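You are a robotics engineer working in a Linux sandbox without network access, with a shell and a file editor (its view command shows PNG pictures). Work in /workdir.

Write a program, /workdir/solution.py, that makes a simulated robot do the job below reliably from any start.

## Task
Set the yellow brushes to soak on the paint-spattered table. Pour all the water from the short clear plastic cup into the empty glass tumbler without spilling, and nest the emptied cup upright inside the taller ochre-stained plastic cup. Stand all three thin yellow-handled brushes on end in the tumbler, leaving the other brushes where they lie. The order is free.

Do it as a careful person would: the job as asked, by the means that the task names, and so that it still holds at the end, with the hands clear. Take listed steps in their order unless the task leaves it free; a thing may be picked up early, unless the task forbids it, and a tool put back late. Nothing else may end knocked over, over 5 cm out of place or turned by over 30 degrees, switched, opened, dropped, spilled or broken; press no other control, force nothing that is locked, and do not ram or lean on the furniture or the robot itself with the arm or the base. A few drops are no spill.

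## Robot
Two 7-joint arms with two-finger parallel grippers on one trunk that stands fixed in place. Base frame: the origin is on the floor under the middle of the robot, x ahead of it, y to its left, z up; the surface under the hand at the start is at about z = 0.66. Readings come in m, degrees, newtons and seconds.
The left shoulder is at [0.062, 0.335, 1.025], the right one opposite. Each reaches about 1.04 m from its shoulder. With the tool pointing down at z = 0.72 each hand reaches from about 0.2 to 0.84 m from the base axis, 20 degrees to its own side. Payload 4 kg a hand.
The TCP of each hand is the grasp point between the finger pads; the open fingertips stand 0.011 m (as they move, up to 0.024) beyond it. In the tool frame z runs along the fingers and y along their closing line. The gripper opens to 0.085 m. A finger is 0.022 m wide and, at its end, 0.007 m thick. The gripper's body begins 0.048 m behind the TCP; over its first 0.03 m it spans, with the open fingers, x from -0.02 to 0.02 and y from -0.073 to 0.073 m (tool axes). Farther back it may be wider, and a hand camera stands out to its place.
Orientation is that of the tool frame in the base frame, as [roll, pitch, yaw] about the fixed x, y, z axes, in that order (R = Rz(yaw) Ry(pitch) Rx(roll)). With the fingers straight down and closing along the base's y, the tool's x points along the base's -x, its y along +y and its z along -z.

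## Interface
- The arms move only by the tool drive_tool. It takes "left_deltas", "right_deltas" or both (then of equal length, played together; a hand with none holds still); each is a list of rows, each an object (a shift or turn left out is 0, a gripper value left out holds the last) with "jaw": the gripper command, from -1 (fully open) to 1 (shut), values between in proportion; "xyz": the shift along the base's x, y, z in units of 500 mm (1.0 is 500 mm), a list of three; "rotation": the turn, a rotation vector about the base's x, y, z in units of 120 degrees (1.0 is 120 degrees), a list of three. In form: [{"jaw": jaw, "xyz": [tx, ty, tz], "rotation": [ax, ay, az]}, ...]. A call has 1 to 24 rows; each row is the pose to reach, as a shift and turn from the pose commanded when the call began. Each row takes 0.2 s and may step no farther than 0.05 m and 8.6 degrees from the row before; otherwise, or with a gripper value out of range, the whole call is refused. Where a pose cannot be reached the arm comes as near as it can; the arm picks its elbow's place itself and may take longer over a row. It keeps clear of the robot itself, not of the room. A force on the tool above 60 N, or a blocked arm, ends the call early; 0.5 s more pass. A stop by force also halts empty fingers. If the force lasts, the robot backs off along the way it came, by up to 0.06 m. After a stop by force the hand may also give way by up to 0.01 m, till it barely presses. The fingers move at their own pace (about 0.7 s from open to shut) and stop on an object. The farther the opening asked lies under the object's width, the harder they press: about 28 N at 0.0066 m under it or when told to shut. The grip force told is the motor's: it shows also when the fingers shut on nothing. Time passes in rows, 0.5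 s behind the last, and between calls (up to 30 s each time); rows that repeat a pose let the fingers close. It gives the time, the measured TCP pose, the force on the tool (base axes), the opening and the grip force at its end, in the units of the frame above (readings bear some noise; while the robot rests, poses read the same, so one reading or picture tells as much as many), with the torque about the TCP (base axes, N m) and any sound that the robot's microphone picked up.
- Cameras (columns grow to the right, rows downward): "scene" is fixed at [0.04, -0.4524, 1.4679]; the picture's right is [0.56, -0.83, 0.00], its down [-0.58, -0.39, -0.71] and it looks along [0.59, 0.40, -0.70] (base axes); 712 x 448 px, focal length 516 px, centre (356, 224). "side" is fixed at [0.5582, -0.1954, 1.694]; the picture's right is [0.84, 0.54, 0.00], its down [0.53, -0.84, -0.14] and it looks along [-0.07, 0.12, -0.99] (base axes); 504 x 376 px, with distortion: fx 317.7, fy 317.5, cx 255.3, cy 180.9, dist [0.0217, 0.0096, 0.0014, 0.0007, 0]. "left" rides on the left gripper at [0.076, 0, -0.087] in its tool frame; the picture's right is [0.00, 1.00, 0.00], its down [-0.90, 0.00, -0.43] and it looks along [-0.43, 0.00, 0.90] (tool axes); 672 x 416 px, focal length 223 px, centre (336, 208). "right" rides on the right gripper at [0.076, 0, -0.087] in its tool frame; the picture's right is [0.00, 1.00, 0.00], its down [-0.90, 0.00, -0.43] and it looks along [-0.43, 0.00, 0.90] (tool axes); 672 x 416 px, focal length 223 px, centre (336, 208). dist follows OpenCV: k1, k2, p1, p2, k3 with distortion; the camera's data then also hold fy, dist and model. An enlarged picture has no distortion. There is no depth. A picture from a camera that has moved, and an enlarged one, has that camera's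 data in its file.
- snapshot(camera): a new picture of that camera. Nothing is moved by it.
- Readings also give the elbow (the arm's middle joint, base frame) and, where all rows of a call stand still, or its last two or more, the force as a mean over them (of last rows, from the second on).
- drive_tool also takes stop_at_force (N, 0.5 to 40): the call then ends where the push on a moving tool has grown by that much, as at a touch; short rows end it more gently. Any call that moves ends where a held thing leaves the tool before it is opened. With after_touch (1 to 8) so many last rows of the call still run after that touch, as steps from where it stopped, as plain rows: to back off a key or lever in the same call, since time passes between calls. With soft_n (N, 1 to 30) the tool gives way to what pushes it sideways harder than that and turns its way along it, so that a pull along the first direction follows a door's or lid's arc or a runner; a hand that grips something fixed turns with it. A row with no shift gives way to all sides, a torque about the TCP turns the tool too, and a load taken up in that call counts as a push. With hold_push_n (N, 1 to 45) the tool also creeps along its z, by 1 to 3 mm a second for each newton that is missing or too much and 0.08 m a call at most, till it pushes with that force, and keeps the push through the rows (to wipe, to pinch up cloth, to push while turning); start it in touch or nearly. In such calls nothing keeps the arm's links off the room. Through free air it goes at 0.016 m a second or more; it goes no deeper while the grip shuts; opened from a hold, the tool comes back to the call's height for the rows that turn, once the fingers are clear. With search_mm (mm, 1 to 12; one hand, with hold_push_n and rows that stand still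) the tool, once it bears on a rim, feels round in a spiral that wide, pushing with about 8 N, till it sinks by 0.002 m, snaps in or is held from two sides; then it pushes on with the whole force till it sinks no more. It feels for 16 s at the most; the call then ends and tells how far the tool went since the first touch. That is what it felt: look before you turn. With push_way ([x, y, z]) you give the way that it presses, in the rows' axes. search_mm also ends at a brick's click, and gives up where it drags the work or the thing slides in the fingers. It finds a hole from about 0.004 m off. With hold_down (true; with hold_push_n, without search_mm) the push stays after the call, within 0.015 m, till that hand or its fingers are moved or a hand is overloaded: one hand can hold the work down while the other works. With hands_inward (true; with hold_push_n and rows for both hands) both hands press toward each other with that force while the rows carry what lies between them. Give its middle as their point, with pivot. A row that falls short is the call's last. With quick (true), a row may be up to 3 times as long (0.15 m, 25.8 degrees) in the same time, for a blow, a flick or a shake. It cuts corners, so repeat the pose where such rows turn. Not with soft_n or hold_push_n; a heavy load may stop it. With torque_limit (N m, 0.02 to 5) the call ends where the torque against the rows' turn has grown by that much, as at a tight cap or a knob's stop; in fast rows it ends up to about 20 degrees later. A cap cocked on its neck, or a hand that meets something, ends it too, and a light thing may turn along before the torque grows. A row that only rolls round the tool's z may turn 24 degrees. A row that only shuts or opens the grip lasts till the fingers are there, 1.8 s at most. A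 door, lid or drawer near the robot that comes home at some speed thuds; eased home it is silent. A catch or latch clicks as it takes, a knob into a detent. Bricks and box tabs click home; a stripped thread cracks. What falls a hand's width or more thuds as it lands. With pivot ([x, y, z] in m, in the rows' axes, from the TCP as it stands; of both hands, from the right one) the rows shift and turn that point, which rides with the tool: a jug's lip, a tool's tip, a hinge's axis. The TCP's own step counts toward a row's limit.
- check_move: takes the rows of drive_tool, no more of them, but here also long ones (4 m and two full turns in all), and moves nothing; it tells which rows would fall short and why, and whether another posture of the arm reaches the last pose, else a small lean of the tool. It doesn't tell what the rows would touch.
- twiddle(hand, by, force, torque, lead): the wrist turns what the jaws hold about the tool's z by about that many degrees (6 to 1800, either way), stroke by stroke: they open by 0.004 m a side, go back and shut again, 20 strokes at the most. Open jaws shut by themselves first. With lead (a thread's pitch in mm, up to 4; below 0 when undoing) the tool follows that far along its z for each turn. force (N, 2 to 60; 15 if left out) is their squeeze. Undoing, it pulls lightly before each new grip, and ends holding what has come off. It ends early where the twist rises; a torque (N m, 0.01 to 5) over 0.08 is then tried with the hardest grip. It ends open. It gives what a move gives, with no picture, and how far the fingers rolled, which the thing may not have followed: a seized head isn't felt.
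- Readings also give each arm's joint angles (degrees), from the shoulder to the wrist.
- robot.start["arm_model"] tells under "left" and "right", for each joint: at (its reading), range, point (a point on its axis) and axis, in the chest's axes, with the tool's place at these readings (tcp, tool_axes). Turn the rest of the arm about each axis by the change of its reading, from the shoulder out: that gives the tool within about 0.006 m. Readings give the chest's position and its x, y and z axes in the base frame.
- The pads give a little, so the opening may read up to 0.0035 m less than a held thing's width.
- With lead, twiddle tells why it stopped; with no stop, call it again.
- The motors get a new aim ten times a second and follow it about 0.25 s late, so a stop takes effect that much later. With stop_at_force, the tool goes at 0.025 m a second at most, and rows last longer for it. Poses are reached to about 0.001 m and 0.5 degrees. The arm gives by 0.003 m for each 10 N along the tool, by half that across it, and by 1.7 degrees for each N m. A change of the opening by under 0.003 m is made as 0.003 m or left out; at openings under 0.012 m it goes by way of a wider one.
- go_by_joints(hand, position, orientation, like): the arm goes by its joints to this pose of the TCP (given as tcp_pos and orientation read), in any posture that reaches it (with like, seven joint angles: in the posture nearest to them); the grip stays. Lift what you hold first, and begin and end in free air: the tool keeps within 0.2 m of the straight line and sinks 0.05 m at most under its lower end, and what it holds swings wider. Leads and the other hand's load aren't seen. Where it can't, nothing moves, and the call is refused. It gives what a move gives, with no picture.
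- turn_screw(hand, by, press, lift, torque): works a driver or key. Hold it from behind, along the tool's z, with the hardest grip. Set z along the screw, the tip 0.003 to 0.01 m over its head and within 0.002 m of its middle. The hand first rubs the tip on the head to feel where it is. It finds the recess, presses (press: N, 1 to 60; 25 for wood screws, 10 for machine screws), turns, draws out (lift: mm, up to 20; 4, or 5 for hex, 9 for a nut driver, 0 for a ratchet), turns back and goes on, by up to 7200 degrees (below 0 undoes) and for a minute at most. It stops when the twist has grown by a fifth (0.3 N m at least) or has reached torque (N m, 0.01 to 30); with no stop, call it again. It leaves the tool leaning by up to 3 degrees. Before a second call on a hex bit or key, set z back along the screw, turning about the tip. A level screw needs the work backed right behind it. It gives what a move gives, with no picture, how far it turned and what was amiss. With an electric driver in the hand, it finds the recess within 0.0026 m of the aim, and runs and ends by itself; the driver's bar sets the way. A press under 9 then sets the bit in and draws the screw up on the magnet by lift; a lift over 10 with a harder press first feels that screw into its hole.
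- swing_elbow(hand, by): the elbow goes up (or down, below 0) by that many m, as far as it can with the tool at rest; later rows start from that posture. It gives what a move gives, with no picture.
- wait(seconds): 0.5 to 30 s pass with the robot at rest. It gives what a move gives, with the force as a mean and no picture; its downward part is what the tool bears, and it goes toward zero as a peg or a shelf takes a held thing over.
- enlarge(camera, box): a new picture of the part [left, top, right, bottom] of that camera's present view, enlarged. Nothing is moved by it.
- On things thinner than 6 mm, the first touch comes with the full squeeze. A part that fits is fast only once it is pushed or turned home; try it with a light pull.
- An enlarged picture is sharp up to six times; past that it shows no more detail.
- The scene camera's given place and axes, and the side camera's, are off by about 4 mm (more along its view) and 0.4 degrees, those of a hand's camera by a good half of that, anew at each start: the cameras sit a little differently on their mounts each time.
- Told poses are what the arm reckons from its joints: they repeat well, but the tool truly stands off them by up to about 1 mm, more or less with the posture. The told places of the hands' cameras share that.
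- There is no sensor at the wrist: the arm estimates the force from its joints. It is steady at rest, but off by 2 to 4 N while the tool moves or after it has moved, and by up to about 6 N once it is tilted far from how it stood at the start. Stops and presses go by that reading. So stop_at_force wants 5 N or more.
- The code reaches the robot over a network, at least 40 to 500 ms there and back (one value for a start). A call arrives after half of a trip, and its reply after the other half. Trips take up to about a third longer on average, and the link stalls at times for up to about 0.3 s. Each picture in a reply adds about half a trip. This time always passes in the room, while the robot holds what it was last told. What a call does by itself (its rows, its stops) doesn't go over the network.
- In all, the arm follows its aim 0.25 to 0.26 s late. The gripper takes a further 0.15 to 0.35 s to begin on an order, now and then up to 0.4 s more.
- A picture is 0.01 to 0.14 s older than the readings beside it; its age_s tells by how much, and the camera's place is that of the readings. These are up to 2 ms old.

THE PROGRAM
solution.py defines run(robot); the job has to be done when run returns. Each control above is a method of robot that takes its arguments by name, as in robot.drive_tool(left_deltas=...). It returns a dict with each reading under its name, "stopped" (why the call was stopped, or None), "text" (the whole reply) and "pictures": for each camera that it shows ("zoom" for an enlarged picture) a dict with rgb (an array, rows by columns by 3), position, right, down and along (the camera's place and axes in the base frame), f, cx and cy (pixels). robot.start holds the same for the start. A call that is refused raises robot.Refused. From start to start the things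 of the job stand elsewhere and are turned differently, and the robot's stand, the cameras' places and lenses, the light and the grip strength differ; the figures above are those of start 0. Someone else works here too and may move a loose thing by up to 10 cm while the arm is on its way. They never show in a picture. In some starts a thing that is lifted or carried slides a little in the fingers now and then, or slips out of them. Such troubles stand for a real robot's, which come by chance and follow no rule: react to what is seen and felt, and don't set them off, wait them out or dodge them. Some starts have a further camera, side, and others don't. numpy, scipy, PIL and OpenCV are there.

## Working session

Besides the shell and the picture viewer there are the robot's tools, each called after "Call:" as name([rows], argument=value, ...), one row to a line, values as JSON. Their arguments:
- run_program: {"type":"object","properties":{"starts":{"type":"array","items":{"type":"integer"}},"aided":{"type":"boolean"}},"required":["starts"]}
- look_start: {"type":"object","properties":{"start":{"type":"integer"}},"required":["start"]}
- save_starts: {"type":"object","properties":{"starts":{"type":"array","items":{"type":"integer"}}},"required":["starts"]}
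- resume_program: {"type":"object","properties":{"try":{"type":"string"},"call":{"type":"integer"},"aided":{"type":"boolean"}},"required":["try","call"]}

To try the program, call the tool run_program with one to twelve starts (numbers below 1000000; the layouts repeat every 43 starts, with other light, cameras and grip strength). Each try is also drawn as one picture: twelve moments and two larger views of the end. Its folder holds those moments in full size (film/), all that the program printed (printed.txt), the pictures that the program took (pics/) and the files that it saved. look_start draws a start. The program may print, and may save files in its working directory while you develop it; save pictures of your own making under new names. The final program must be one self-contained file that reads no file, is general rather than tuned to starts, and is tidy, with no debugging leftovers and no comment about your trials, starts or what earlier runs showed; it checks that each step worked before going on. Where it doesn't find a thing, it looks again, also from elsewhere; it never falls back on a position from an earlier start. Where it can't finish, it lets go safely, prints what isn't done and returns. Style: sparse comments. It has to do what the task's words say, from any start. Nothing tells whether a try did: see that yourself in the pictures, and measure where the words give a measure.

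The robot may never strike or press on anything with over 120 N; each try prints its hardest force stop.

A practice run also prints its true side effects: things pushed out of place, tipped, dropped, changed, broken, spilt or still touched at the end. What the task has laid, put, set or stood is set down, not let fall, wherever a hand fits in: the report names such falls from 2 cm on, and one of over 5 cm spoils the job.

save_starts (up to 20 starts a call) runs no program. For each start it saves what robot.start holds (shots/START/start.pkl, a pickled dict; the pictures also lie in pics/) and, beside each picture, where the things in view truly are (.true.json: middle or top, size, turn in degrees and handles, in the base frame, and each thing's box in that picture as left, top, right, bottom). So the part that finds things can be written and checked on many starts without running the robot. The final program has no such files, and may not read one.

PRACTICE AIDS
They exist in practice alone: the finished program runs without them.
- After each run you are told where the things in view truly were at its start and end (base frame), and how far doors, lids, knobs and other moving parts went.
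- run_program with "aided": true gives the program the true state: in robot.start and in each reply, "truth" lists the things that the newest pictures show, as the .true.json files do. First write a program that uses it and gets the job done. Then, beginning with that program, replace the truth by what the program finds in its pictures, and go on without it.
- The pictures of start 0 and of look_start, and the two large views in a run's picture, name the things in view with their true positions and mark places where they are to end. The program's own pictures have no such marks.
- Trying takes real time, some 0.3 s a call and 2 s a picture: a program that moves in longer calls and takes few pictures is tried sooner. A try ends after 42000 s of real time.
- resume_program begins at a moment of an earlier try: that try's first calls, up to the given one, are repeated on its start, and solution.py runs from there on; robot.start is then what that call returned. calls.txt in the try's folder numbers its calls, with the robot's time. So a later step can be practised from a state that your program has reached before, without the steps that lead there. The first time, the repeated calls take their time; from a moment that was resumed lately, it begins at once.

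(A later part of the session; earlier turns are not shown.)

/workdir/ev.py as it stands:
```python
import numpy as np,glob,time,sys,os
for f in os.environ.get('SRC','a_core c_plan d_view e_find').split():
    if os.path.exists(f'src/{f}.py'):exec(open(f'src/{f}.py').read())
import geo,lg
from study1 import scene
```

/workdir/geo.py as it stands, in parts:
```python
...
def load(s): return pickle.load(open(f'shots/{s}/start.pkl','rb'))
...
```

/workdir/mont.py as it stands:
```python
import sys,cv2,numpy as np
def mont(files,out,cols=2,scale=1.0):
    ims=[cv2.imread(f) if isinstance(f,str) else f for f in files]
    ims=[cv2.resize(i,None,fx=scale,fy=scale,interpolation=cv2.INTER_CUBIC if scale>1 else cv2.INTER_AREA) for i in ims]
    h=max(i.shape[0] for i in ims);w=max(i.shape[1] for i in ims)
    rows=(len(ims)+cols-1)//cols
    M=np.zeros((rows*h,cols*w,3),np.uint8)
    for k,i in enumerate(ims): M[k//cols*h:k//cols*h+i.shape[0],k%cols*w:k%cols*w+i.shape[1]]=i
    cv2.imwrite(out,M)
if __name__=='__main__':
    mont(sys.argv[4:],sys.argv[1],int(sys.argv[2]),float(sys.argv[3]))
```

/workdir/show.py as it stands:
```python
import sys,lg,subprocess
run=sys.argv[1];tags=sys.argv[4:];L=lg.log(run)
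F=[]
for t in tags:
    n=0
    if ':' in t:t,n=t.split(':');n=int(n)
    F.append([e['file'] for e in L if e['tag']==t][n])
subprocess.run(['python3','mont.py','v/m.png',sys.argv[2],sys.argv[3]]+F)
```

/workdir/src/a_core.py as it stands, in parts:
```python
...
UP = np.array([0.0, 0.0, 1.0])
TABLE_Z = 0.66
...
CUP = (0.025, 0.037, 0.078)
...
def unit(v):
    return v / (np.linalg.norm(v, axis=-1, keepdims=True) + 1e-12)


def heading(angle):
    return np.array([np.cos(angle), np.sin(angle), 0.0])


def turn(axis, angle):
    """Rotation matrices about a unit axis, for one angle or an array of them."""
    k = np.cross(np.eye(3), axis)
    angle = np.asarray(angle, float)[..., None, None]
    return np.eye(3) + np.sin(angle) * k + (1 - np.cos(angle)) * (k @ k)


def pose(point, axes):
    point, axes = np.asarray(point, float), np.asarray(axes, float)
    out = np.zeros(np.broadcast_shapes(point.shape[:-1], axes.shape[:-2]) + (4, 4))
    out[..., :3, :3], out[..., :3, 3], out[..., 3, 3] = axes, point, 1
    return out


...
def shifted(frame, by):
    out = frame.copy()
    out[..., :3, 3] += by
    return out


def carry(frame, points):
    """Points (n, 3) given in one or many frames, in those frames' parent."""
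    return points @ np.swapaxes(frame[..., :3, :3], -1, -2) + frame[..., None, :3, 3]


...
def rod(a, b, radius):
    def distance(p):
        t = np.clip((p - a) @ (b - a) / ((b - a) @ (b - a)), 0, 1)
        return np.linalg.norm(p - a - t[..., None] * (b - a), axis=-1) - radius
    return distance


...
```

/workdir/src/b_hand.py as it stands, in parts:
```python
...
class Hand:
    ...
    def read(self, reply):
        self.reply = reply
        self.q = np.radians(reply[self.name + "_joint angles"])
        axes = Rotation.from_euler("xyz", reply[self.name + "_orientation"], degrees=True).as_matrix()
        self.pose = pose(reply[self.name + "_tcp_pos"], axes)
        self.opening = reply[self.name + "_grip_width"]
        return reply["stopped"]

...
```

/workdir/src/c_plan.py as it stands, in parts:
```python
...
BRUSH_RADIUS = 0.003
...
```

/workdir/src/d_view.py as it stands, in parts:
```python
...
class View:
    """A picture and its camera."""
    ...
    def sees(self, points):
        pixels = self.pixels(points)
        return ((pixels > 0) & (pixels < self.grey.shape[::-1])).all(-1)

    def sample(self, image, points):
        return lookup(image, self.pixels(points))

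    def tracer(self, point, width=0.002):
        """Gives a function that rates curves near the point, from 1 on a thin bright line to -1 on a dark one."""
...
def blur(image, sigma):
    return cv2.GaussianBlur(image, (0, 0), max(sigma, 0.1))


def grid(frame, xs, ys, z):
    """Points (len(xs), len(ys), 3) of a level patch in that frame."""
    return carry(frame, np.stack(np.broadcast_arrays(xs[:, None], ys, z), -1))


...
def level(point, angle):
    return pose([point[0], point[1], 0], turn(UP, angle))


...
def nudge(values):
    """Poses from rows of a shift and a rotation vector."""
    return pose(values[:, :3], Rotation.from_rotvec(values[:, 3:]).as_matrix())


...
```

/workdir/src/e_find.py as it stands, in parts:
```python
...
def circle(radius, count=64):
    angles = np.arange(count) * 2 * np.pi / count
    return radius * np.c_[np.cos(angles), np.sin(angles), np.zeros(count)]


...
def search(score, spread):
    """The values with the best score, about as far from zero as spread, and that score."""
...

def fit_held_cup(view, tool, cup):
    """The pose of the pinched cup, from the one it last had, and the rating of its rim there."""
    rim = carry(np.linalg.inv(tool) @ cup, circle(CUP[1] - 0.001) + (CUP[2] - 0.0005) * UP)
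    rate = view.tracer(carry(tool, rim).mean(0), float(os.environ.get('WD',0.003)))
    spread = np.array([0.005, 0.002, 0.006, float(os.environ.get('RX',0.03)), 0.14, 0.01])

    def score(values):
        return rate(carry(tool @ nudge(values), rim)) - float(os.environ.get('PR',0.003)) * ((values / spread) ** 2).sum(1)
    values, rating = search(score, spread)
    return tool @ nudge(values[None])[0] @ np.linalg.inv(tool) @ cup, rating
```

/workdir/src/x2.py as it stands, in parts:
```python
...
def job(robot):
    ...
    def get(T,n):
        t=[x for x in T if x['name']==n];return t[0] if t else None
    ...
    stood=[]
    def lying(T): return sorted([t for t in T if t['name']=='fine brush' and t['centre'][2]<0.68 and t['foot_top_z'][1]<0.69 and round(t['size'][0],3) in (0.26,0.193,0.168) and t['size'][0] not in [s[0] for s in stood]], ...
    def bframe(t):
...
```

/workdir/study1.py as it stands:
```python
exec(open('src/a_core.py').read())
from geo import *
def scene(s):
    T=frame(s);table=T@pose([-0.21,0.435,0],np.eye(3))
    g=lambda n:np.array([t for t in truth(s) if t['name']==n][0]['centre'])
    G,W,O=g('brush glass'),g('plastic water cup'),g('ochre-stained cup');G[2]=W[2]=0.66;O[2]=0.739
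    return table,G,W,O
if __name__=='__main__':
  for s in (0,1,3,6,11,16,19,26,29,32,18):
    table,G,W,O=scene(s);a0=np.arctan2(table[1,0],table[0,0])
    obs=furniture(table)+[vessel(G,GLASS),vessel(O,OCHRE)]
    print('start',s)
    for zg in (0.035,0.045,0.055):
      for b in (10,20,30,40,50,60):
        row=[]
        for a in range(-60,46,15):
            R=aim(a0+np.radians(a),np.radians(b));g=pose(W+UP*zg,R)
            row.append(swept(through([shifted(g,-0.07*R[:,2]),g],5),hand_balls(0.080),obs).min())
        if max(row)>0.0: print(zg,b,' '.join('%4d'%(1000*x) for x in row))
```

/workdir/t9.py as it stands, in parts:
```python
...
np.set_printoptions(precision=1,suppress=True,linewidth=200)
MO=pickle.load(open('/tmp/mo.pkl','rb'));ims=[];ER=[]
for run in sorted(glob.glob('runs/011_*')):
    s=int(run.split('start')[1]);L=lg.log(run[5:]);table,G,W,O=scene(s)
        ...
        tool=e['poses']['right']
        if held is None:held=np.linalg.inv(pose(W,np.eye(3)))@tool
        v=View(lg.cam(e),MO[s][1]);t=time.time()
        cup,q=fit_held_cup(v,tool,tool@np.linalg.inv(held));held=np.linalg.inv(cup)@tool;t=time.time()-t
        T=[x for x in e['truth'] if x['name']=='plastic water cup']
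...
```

```bash
cd /workdir && python3 - <<'E'
s=open('src/e_find.py').read()
s=s[:s.index("def fit_held_cup")]+'''def fit_held_cup(view, tool, held):
    """The tool's pose in the frame of the pinched cup, and the rating of the cup's rim there.
    From the pinch as it was planned the cup can slide down, swivel and, on its bead, swing."""
    out = unit(held[:3, 3] * [1, 1, 0])
    grip = pose((CUP[1] - 0.004) * out + (CUP[2] - 0.008) * UP, np.stack([np.cross(out, UP), out, UP], 1))
    frame = tool @ np.linalg.inv(held) @ grip
    rim = carry(np.linalg.inv(grip), circle(CUP[1] - 0.001) + (CUP[2] - 0.0005) * UP)
    rate = view.tracer(frame[:3, 3], float(os.environ.get('WD',0.003)))
    fits = []
    for spread in np.array([[0.001, 0.001, 0.004, 0.02, 0.12, 0.005], [0.003, 0.002, 0.009, 0.25, 0.35, 0.005]]):
        fits.append(search(lambda v: rate(carry(frame @ nudge(v), rim)) - float(os.environ.get('PR',0.003)) * ((v / spread) ** 2).sum(1), spread))
    values, rating = fits[fits[1][1] > fits[0][1] + 0.06]
    return grip @ np.linalg.inv(frame @ nudge(values[None])[0]) @ tool, rating
'''
s=s.replace("fits[fits[1][1] > fits[0][1] + 0.06]","fits[int(fits[1][1] > fits[0][1] + 0.06)]")
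open('src/e_find.py','w').write(s)
s=open('t9.py').read()
s=s.replace("cup,q=fit_held_cup(v,tool,tool@np.linalg.inv(held));held=np.linalg.inv(cup)@tool;","h,q=fit_held_cup(v,tool,held);cup=tool@np.linalg.inv(h);")
s=s.replace("if held is None:held=np.linalg.inv(pose(W,np.eye(3)))@tool","if held is None:held=np.linalg.inv(pose(W,np.eye(3)))@tool;held=shifted(held,0.002*unit(held[:3,3]*[1,1,0])*0)")
open('t9.py','w').write(s)
E
for p in "0.002 0.003" "0.003 0.003" "0.002 0.008" "0.003 0.008"; do set -- $p; echo $p; WD=$1 PR=$2 python3 t9.py; done
```

```text
0.002 0.003
8  0.58/2.4/0 0.49/2.0/-0 0.54/1.6/-0 0.43/35.8/5 0.55/1.8/0 0.54/3.4/-0 0.50/7.6/2 0.45/5.4/0 0.54/2.4/0 0.33/5.1/1 0.53/3.6/0 0.25s
9  0.49/3.3/0 0.48/3.4/1 0.52/2.9/-0 0.53/3.3/0 0.57/3.2/0 0.51/1.8/-1 0.52/2.0/-0 0.50/2.9/-1 0.52/3.0/-0 0.49/2.6/-0 0.46/3.2/-0 0.51/2.1/1 0.26s
q min 0.35  err mean 2.6 max 5.6 tilt rms 0.6 max 3.0
0.003 0.003
8  0.59/2.7/0 0.52/2.4/-0 0.57/1.6/0 0.48/35.2/6 0.58/1.7/0 0.57/1.4/-0 0.52/2.4/0 0.45/3.4/0 0.51/4.1/1 0.43/4.1/-3 0.53/9.7/-5 0.25s
9  0.50/2.7/0 0.45/3.4/1 0.54/2.9/1 0.54/3.6/1 0.57/2.5/0 0.53/2.1/-1 0.52/1.0/-0 0.50/2.8/-1 0.54/3.2/1 0.48/2.1/0 0.46/2.3/-0 0.52/1.6/1 0.25s
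q min 0.41  err mean 2.3 max 8.7 tilt rms 0.7 max 3.1
0.002 0.008
8  0.54/2.5/0 0.52/1.5/0 0.52/1.1/-1 0.39/35.5/5 0.31/16.9/-17 0.52/1.1/-0 0.48/2.1/-1 0.44/3.4/0 0.36/29.5/12 0.29/7.2/2 0.49/3.8/0 0.26s
9  0.49/3.5/1 0.48/3.3/1 0.52/3.0/-0 0.52/3.6/0 0.56/3.5/-0 0.50/2.8/-1 0.51/2.4/-0 0.49/2.5/-0 0.51/3.3/-0 0.48/2.8/-0 0.46/3.2/-0 0.50/2.8/1 0.26s
q min 0.33  err mean 2.9 max 6.0 tilt rms 0.6 max 2.7
0.003 0.008
8  0.55/2.7/0 0.54/2.1/0 0.54/1.0/-0 0.43/34.9/6 0.36/16.7/-17 0.55/1.3/-0 0.50/2.4/0 0.43/3.6/0 0.38/28.6/12 0.39/4.0/-3 0.48/8.5/1 0.25s
9  0.49/3.0/0 0.45/3.4/1 0.53/3.4/1 0.54/4.2/1 0.56/3.0/0 0.53/2.6/-1 0.51/1.7/-0 0.48/3.1/-1 0.53/3.7/1 0.48/2.4/-0 0.45/2.8/-0 0.51/2.4/1 0.24s
q min 0.40  err mean 2.7 max 8.9 tilt rms 0.7 max 3.2
```

```bash
cd /workdir && sed -i "s/float(os.environ.get('WD',0.003))/0.0025/; s/float(os.environ.get('PR',0.003))/0.003/" src/e_find.py && head -14 runs/011_start8/say.txt | cut -c1-150; ls runs/011_start8; python3 show.py 011_start8 4 0.55 grip lift1 lift2 over tilt28 tilt56 tilt84 tilt112 back prenest above in
```

```text
48 (array([345., -32., 210.,   0.]), 0, (0.024), (0.01))
grip t 35.2 w 0.0069 23.2 err [-2. -1.  2.] tilt 1
lift1 t 36.8 w 0.0027 19.0 err [ 2. -0. 15.] tilt 6
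lift2 t 39.4 w 0.0027 18.8 err [ 5.  3. 18.] tilt 7
over t 42.2 w 0.0036 19.5 err [ 2. 19. 25.] tilt 26
tilt28 t 45.7 w 0.0033 19.0 err [ 3.  8. 23.] tilt 34
tilt56 t 49.1 w 0.0027 18.7 err [ 2.  4. 20.] tilt 56
tilt84 t 52.3 w 0.0027 19.2 err [ 2.  4. 21.] tilt 83
tilt112 t 55.5 w 0.0027 18.7 err [ 2.  0. 19.] tilt 107
back t 62.9 w 0.0033 18.7 err [ 8. 15. 24.] tilt 20
((55.0), (0.009))
prenest t 69.3 w 0.0033 18.9 err [11. 15. 22.] tilt 25
above t 71.9 w 0.0027 17.6 err [24.  3.  6.] tilt 14
Traceback (most recent call last):
calls.txt
film
film.png
log.pkl
pics
printed.txt
say.txt
solution.pyTraceback (most recent call last):
  File "/workdir/show.py", line 7, in <module>
    F.append([e['file'] for e in L if e['tag']==t][n])
             ~~~~~~~~~~~~~~~~~~~~~~~~~~~~~~~~~~~~~^^^
IndexError: list index out of range
```

View /workdir/v/m.png

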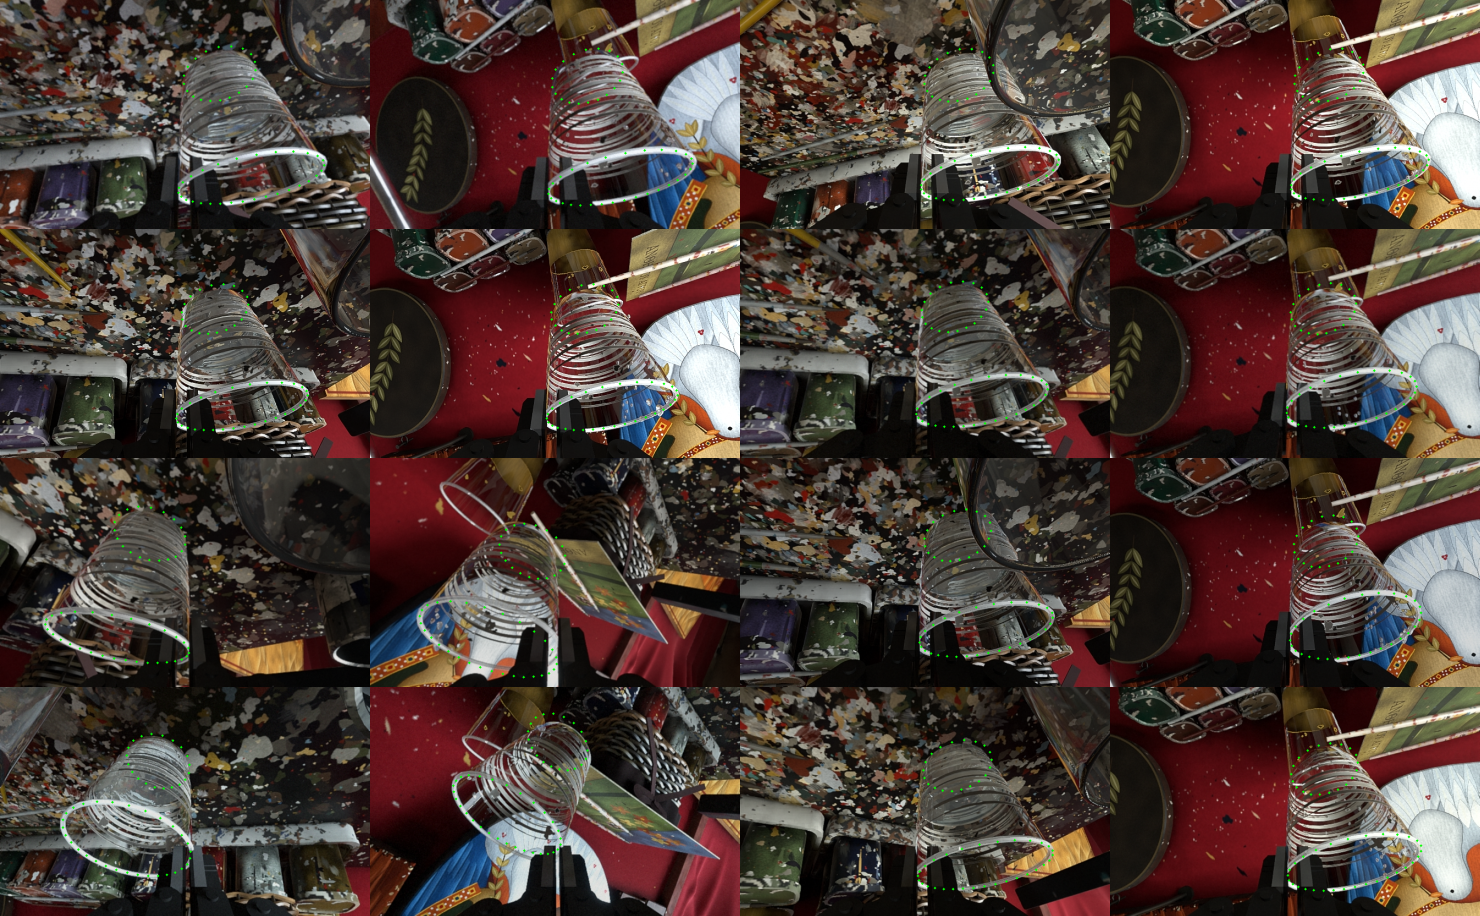

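```bash
cd /workdir && python3 show.py 011_start5 4 0.55 bsva prebrush lowbrush blift prebrush:1 lowbrush:1 blift:1 babove:1 prebrush:2 lowbrush:2 blift:2 bin:2 Lbabove Lbin:1 Lstood:2 endz
```

```text
(no output)
```

View /workdir/v/m.png

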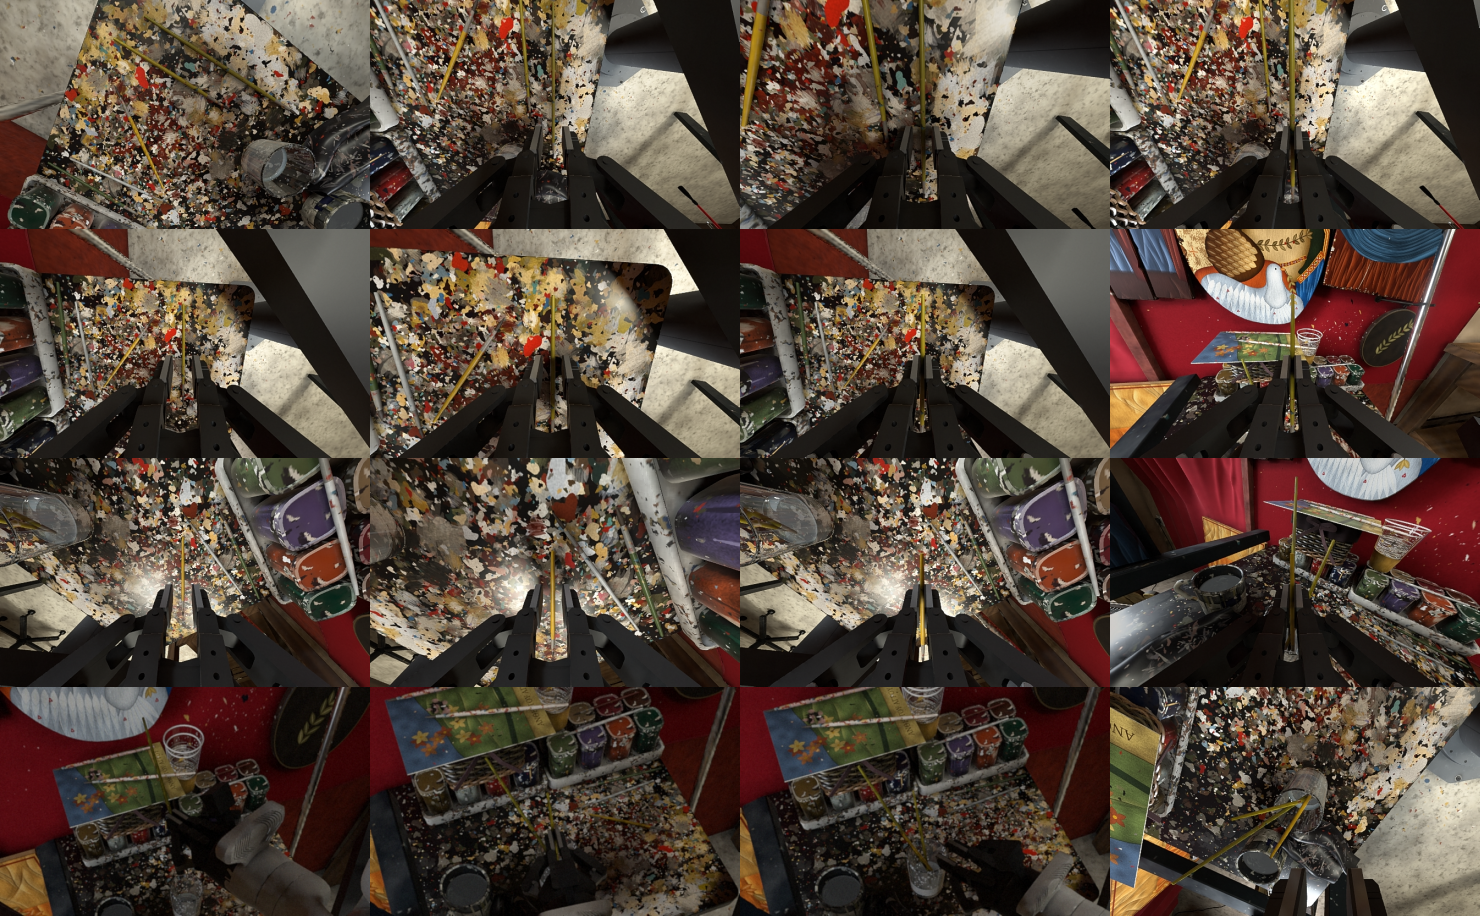

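```bash
cd /workdir && cat > t10.py <<'E'
from ev import *
import pickle
MO=pickle.load(open('/tmp/mo.pkl','rb'));ims=[]
def bframe(t):
    d=heading(np.radians(t['yaw']));return pose(np.array(t['centre'])+d*t['size'][0]/2,turn(UP,np.radians(t['yaw'])+np.pi))
cols=[]
for run in sorted(glob.glob('runs/011_*')):
    s=int(run.split('start')[1]);L=lg.log(run[5:]);table,G,W,O=scene(s)
    e=[e for e in L if e['tag']==sys.argv[1]]
    if not e:continue
    e=e[0];v=View(lg.cam(e),MO[s][1]);rows=[]
    m=v.sample(v.rgb,grid(table,np.arange(0.02,0.28,0.002),np.arange(-0.28,-0.02,0.002),0.66)).mean((0,1))
    B=sorted([t for t in e['truth'] if 'brush' in t['name'] and 'glass' not in t['name'] and t['centre'][2]<0.68],key=lambda t:t['size'][0])
    o=''
    for t in B:
        F=bframe(t);P=grid(F,np.arange(-0.02,0.28,0.00065),np.arange(-0.009,0.009,0.00065),0.0)
        im=np.swapaxes(v.sample(v.rgb,P),0,1)*110/m.mean()
        for x in(0,t['size'][0]):im[:5,min(im.shape[1]-1,int((x+0.02)/0.00065))]=(0,255,255)
        im[-1]=255;rows.append(im)
        c=np.log(v.sample(v.rgb,grid(F,np.arange(0.06,0.14,0.001),np.array([0.]),0))+5).reshape(-1,3)-np.log(m+5);c=np.median(c,0)
        o+=' %.3f:%.2f,%.2f,%.2f'%(t['size'][0],c[0]-c[1],c[1]-c[2],c.mean())
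    print(s,m.round(),o)
    rows=np.vstack(rows)[:28*7];ims.append(np.vstack([rows,np.zeros((10,)+rows.shape[1:])]).clip(0,255).astype(np.uint8)[...,::-1])
from mont import mont
mont(ims,'v/m.png',3,1)
E
python3 t10.py bsva
```

```text
10 [84. 74. 64.]  0.168:0.08,0.79,0.08 0.193:-0.03,0.75,-0.04 0.260:-0.04,0.52,-0.27
11 [78. 65. 49.]  0.168:0.11,1.07,-0.19 0.193:0.06,1.02,-0.63 0.260:0.01,0.83,-0.71
12 [87. 77. 65.]  0.168:0.09,0.90,0.06 0.193:0.01,0.99,-0.30 0.260:-0.04,0.80,-0.24
2 [90. 78. 63.]  0.168:0.10,0.92,0.02 0.193:0.01,0.78,-0.29 0.260:-0.06,0.55,-0.10
28 [81. 70. 58.]  0.168:0.12,1.09,-0.26 0.193:-0.01,0.87,-0.30 0.260:0.02,0.30,-0.46
3 [74. 64. 52.]  0.168:0.13,1.07,-0.20 0.193:0.01,0.94,-0.29 0.260:-0.13,-0.13,0.41
4 [92. 78. 63.]  0.168:0.11,1.01,-0.16 0.193:-0.02,0.76,-0.11 0.260:-0.06,0.57,-0.15
5 [106.  89.  69.]  0.168:0.06,1.02,0.08 0.193:-0.00,0.92,-0.32 0.260:-0.02,0.77,-0.55
6 [81. 65. 53.]  0.168:0.03,0.75,0.22 0.193:-0.05,0.86,-0.00 0.260:-0.04,0.73,-0.31
7 [74. 61. 50.]  0.168:0.07,0.88,0.08 0.193:-0.04,0.65,0.02 0.260:-0.06,0.60,-0.11
9 [74. 64. 51.]  0.168:0.19,0.91,-0.57 0.193:0.09,0.73,-0.79 0.260:0.01,0.86,-0.71
```

View /workdir/v/m.png

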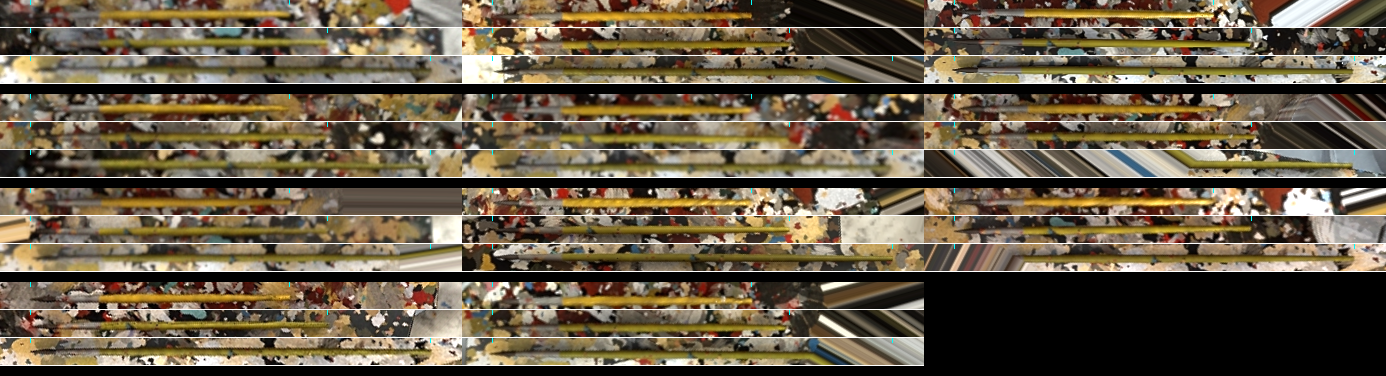

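```bash
cd /workdir && cat > src/f_brush.py <<'E'


# ---------------------------------------------------------------- brushes

HEAD = 0.045  # ferrule and bristles


def yellowness(view, points):
    """From 0 to 1: how much the colour at these points is that of the handles."""
    r, g, b = np.moveaxis(np.log(view.sample(view.rgb, points) / view.white + 0.06), -1, 0)
    return np.clip((g - b - 0.25) / 0.35, 0, 1) * np.clip((0.28 - np.abs(r - g - 0.05)) / 0.1, 0, 1) * view.sees(points)


def stripe(view, frames, along):
    """How much the x axes of these frames look like a handle, at the given distances along them."""
    across = np.array([-0.0045, -0.001, 0, 0.001, 0.0045])
    points = carry(frames, grid(np.eye(4), along, across, 0).reshape(-1, 3))
    yellow = yellowness(view, points).reshape(points.shape[:-2] + (len(along), 5))
    return yellow[..., 1:4].mean(-1) - 0.55 * yellow[..., [0, 4]].min(-1)


def trace_handle(view, frame, near, far):
    """Moves the frame's x axis onto the handle that lies close to it from near to far. Also rates it."""
    steps = np.array([(0, y, 0, 0, 0, a) for y in np.arange(-0.005, 0.0051, 0.0005) for a in np.radians(np.arange(-3, 3.1, 0.3))])
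    middle = level(((near + far) / 2, 0), 0)
    frames = frame @ middle @ nudge(steps) @ np.linalg.inv(middle)
    ratings = stripe(view, frames, np.arange(near, far, 0.002)).mean(1)
    return frames[np.argmax(ratings)], ratings.max()


def handle_ends(view, frame, inside):
    """Where the handle that covers this distance along the frame's x axis begins and ends."""
    steps = np.arange(0, 0.25, 0.001)
    gains = [np.cumsum(stripe(view, frame, inside + way * steps) - 0.42) for way in (-1, 1)]
    return inside - steps[np.argmax(gains[0])], inside + steps[np.argmax(gains[1])]


def ferrule(view, frame, along):
    """How plain and grey the frame's x axis looks there."""
    colour = np.log(view.sample(view.rgb, grid(frame, along, np.array([-0.001, 0, 0.001]), 0)) / view.white + 0.06)
    return -np.abs(colour[3:] - colour[:-3]).mean() - colour.std(-1).mean()


def find_brushes(view, table):
    """The yellow brushes that lie on the table, as (frame at the tip, length), the plainest first."""
    middle = table @ pose([0.23, -0.17, TABLE_Z + BRUSH_RADIUS], np.eye(3))
    steps = np.arange(-0.33, 0.33, 0.001)
    yellow = yellowness(view, grid(middle, steps, steps, 0)).astype(np.float32)
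    yellow[np.abs(steps) > 0.27], yellow[:, np.abs(steps) > 0.195] = 0, 0
    spots = []
    for degrees in range(180):
        turned = cv2.warpAffine(yellow, cv2.getRotationMatrix2D((330, 330), degrees, 1), yellow.shape)
        ridge = cv2.blur(turned, (3, 1)) - 0.55 * np.minimum(np.roll(turned, 5, 1), np.roll(turned, -5, 1))
        fit = cv2.blur(ridge, (1, 100))
        for i, j in zip(*np.nonzero((fit > 0.4) & (fit == cv2.dilate(fit, np.ones((61, 9)))))):
            spots.append((fit[i, j], middle @ level((0, 0), np.radians(degrees)) @ level((steps[i], steps[j]), 0)))
    brushes = []
    for _, frame in sorted(spots, key=lambda spot: -spot[0]):
        if any(np.sum(rod(*brush_ends(*brush), 0.006)(grid(frame, np.linspace(-0.05, 0.05, 10), 0, 0)) < 0) > 3 for brush in brushes):
            continue
        frame, rating = trace_handle(view, frame, *handle_ends(view, frame, 0))
        near, far = handle_ends(view, frame, 0)
        head = np.arange(0.003, 0.028, 0.001)
        D=ferrule(view, frame, far + head) - ferrule(view, frame, near - head)
        if D>0:
            frame, near, far = frame @ level((0, 0), np.pi), -far, -near
        if rating > 0.4 and far - near > 0.09:
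            brushes.append((frame @ level((near - HEAD, 0), 0), far - near + HEAD));DBG.append((_,rating,abs(D)))
    return brushes
DBG=[]

def brush_ends(frame, length):
    return frame[:3, 3], frame[:3, 3] + length * frame[:3, 0]
E
sed -i "s/'a_core c_plan d_view e_find'/'a_core c_plan d_view e_find f_brush'/" ev.py
cat > t11.py <<'E'
from ev import *
import pickle
MO=pickle.load(open('/tmp/mo.pkl','rb'));ims=[]
def bframe(t):
    d=heading(np.radians(t['yaw']));return pose(np.array(t['centre'])+d*t['size'][0]/2,turn(UP,np.radians(t['yaw'])+np.pi))
for run in sorted(glob.glob('runs/011_*')):
    s=int(run.split('start')[1]);L=lg.log(run[5:]);table,G,W,O=scene(s)
    e=[e for e in L if e['tag']==sys.argv[1]]
    if not e:continue
    e=e[0];v=View(lg.cam(e),MO[s][1])
    v.white=v.sample(v.rgb,grid(table,np.arange(0.02,0.28,0.002),np.arange(-0.28,-0.02,0.002),0.66)).mean((0,1))
    B=[t for t in e['truth'] if t['name']=='fine brush' and t['centre'][2]<0.68]
    DBG.clear();t0=time.time();R=find_brushes(v,table);o=''
    for (F,l),d in zip(R,DBG):
        t=min(B,key=lambda t:np.linalg.norm(t['centre']-(F[:3,3]+l/2*F[:3,0])));D=np.linalg.inv(bframe(t))@F
        o+=' | %.3f dl%+.0f tip%+.0f,%+.0f a%.1f q%.2f/%.2f/%.2f'%(t['size'][0],1000*(l-t['size'][0]),1000*D[0,3],1000*D[1,3],np.degrees(np.arctan2(D[1,0],D[0,0])),*d)
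    print(s,'%.1fs'%(time.time()-t0),o)
    P=grid(table,np.arange(-0.02,0.38,0.001),np.arange(-0.35,0.015,0.001),0.663)
    ims.append(np.repeat((yellowness(v,P)*255).astype(np.uint8)[...,None],3,2))
from mont import mont
mont(ims,'v/m.png',4,1)
E
python3 t11.py bsva
```

```text
Traceback (most recent call last):
  File "/workdir/t11.py", line 13, in <module>
    DBG.clear();t0=time.time();R=find_brushes(v,table);o=''
                                 ~~~~~~~~~~~~^^^^^^^^^
  File "<string>", line 61, in find_brushes
  File "<string>", line 27, in trace_handle
  File "<string>", line 18, in stripe
  File "<string>", line 10, in yellowness
  File "<string>", line 25, in sample
  File "<string>", line 49, in lookup
ValueError: cannot reshape array of size 0 into shape (0,2)
```

View /workdir/v/m.png

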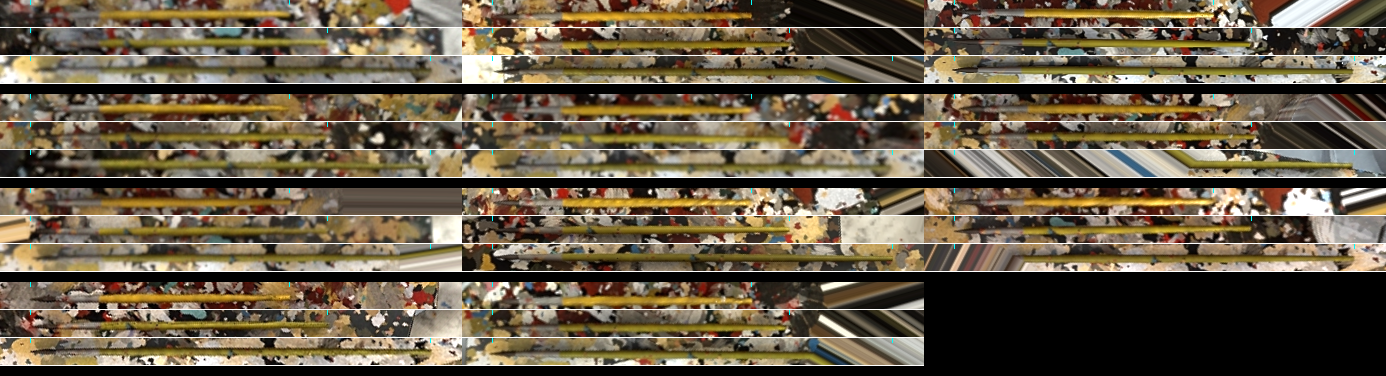

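```bash
cd /workdir && python3 - <<'E'
s=open('src/f_brush.py').read()
s=s.replace("(330, 330), degrees, 1)","(330, 330), -degrees, 1)")
s=s.replace('''        frame, rating = trace_handle(view, frame, *handle_ends(view, frame, 0))
        near, far = handle_ends(view, frame, 0)
''','''        near, far = handle_ends(view, frame, 0)
        frame, rating = trace_handle(view, frame, min(near, -0.04), max(far, 0.04))
        near, far = handle_ends(view, frame, 0)
''').replace("np.linspace(-0.05, 0.05, 10), 0, 0)","np.linspace(-0.05, 0.05, 10), np.zeros(1), 0)")
open('src/f_brush.py','w').write(s)
E
python3 t11.py bsva
```

```text
10 0.9s  | 0.168 dl-1 tip+1,+1 a-0.3 q1.00/0.97/0.33 | 0.193 dl-3 tip+1,+1 a-0.1 q0.96/0.91/0.32 | 0.260 dl-69 tip+26,-1 a0.3 q0.76/0.73/0.01
11 0.8s  | 0.193 dl-2 tip+1,+0 a0.3 q1.00/0.98/0.11 | 0.168 dl-1 tip+1,-1 a0.6 q1.00/0.99/0.35 | 0.260 dl-47 tip+1,-1 a0.4 q0.91/0.96/0.27
12 0.8s  | 0.193 dl-1 tip-1,-1 a0.6 q1.00/0.98/0.44 | 0.260 dl-1 tip-2,-2 a0.6 q1.00/0.98/0.30 | 0.168 dl-0 tip+0,-2 a0.7 q0.98/0.96/0.90
2 0.8s  | 0.168 dl-0 tip+0,+2 a-0.9 q1.00/0.99/0.09 | 0.193 dl-4 tip+1,-0 a-0.0 q0.98/0.94/0.19 | 0.260 dl-23 tip+1,+0 a0.4 q0.82/0.87/0.12
28 0.8s  | 0.168 dl-2 tip-0,+1 a-0.0 q1.00/0.99/0.21 | 0.193 dl+0 tip-1,+0 a0.4 q0.97/0.96/0.41 | 0.260 dl-56 tip-0,+1 a0.1 q0.75/0.80/0.08
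3 0.8s  | 0.168 dl-2 tip+3,-1 a0.3 q1.00/1.00/0.12 | 0.193 dl-2 tip+3,-1 a0.6 q1.00/0.96/0.06 | 0.260 dl-113 tip+301,+1 a-179.9 q0.92/0.96/0.01
4 0.8s  | 0.168 dl-1 tip+1,+2 a-0.6 q1.00/0.98/0.15 | 0.193 dl-2 tip-0,+1 a-0.0 q0.96/0.90/0.16 | 0.260 dl-23 tip+2,-1 a-0.0 q0.94/0.87/0.08
5 0.8s  | 0.168 dl-3 tip+1,-1 a0.2 q0.98/0.97/0.57 | 0.193 dl-2 tip+1,-1 a-0.0 q0.98/0.96/0.13 | 0.260 dl-1 tip+0,-1 a0.6 q0.94/0.93/0.12
6 0.8s  | 0.193 dl+0 tip-0,-1 a-0.1 q0.98/0.98/0.28 | 0.168 dl-0 tip+0,-1 a-0.0 q0.98/0.95/0.27 | 0.260 dl-2 tip+0,-0 a-0.0 q0.97/0.95/0.05
7 0.8s  | 0.168 dl+2 tip-0,+3 a-0.6 q1.00/0.99/0.59 | 0.193 dl-1 tip+0,+1 a-0.0 q0.98/0.96/0.09 | 0.260 dl-1 tip+0,-2 a0.3 q0.96/0.93/0.20
9 0.8s  | 0.193 dl-2 tip-1,+1 a0.3 q1.00/0.98/0.06 | 0.168 dl+0 tip+1,+3 a-0.1 q0.99/0.96/0.20 | 0.260 dl-52 tip-1,-0 a0.5 q0.95/0.97/0.47
```

View /workdir/v/m.png

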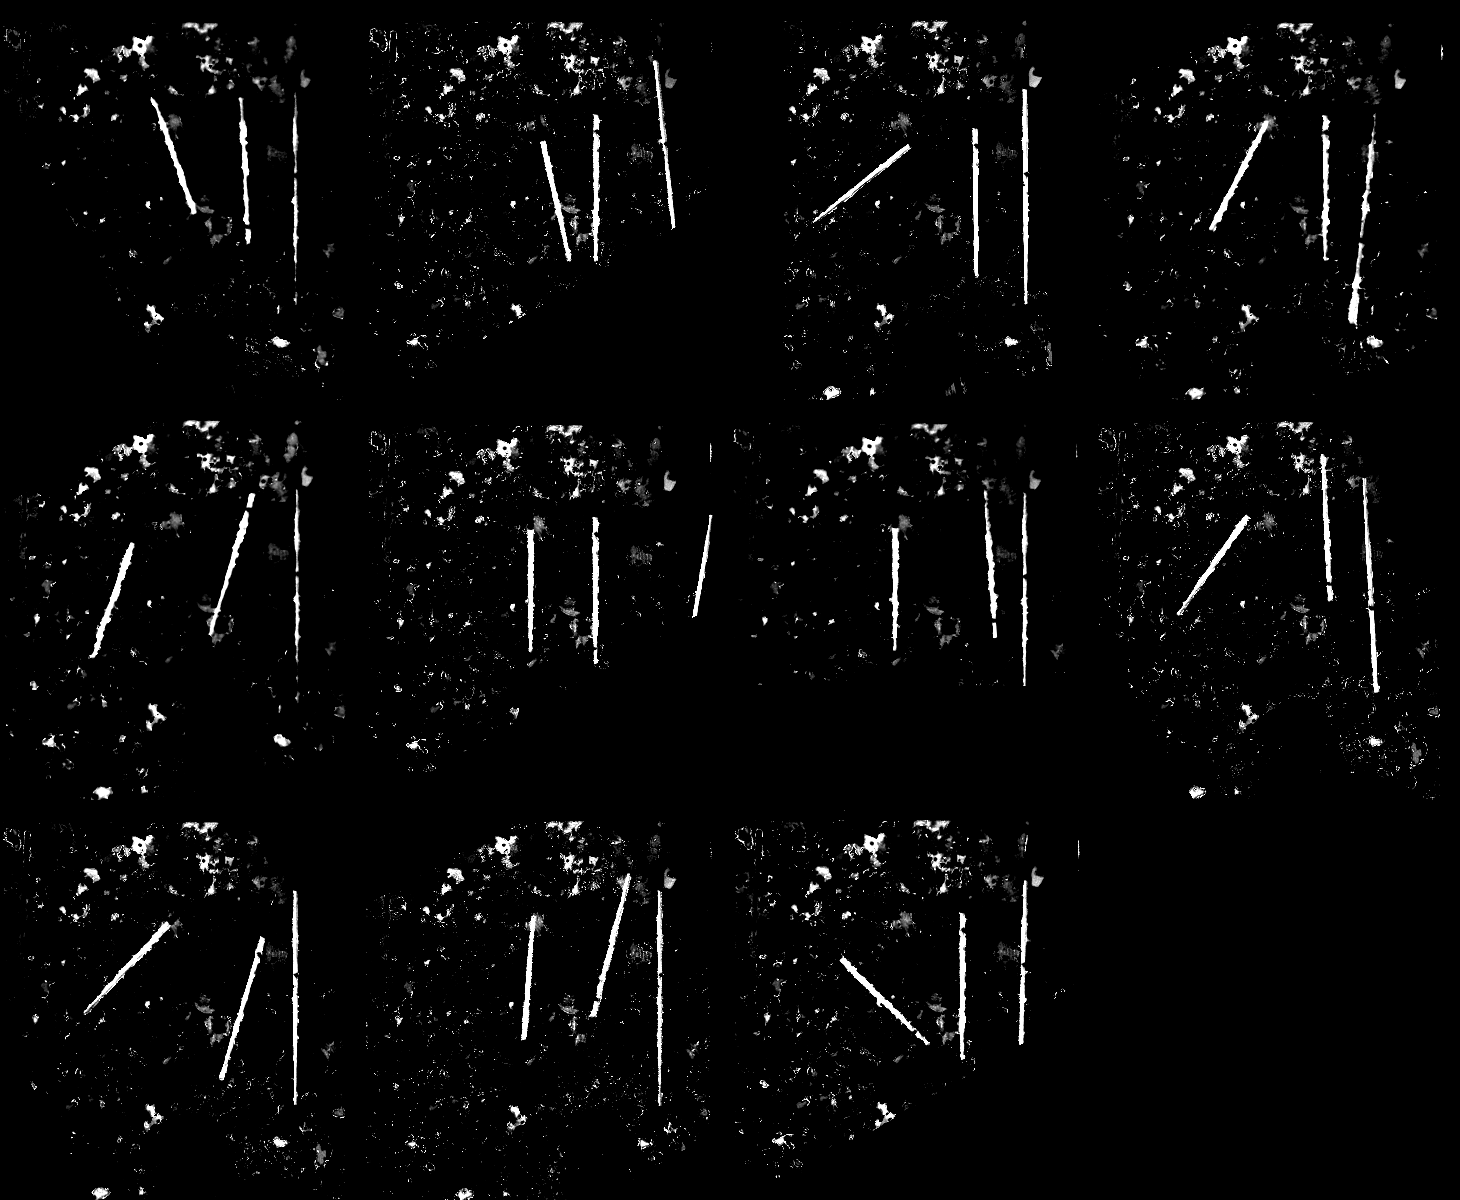

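```bash
cd /workdir && df -h . | tail -1; du -sh runs; cat > t12.py <<'E'
from ev import *
for run in sorted(glob.glob('runs/011_*')):
    s=int(run.split('start')[1]);L=lg.log(run[5:]);o=''
    for e in L:
        if e['tag'] in('bgrip','blift','babove','bin'):
            T=e['poses']['right'];B=[t for t in e['truth'] if t['name']=='fine brush']
            if not B:continue
            t=min(B,key=lambda t:abs((np.linalg.inv(T)@np.r_[t['centre'],1])[1:3]-[0,0.02]).sum())
            ex=np.degrees(np.arcsin(T[2,0]))
            o+=' %s%+.0f'%(e['tag'][1],t['tilt']-abs(ex))
    print(s,o)
for s in range(33):
    table,G,W,O=scene(s);w=np.linalg.inv(table)@np.r_[W,1];print('%d:%.0f/%.0f'%(s,1000*np.linalg.norm(G-W),1000*w[1]),end=' ')
E
python3 t12.py; cat runs/011_start3/printed.txt | head; cat mk.sh
```

```text
/dev/vda        252G  2.5G   79G   4% /
783M	runs
10  g+0 l-0 g+1 l+1 a+1 i+1 g-0 l-0 a-0 i+0 g+0 l+1 a+0 i-0
11  g+0 l+1 a+0 i-0 g-0 l-0 a-0 i+0 g+1 l+1 a+3 i+2
12  g-0 l-0 a+0 i+1 g+1 l+1 a-1 i-1 g+1 l+1 a-1 i-0
2  g+1 l+1 a+1 i+2 g-0 l-0 a+1 i+1 g+1 l+1 a-0 i-1
28  g+1 l+1 a-0 i-0 g+1 l+1 a-1 i-0 g-12 l-11 a-19 i-2
3  g-0 l-0 a+3 i+5 g+1 l+1 a+0 i-0 g-0 l+1 a+3 i+3
4  g-0 l+1 a+0 i+0 g-0 l+1 a-1 i-0 g-0 l-0 a+3 i+3
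5  g+1 l+1 a+1 i+1 g-12 l-12 a-9 i-8 g+0 l-0 a+3 i+3
6  g-0 l-0 a-0 i+0 g-0 l-0 a+0 i-0 g-0 l+1 a+0 i-0
7  g-0 l+1 a+1 i+1 g-0 l+1 a+3 i+3 g-0 l+1 a+0 i-0
8 
9  g+0 l+1 a-0 i-0 g-0 l-0 a-1 i-1 g-0 l+1 a-0 i-1
0:112/-265 1:101/-265 2:112/-265 3:100/-265 4:106/-261 5:118/-265 6:99/-248 7:148/-265 8:112/-241 9:105/-246 10:112/-265 11:97/-245 12:112/-265 13:105/-265 14:99/-265 15:117/-238 16:90/-245 17:116/-245 18:128/-254 19:94/-248 20:111/-243 21:112/-265 22:128/-236 23:112/-265 24:112/-265 25:112/-265 26:105/-265 27:112/-265 28:133/-265 29:95/-248 30:155/-265 31:112/-265 32:93/-204 #!/bin/bash
cd /workdir/src; cat "$@" > ../solution.py; python3 -m py_compile ../solution.py
```

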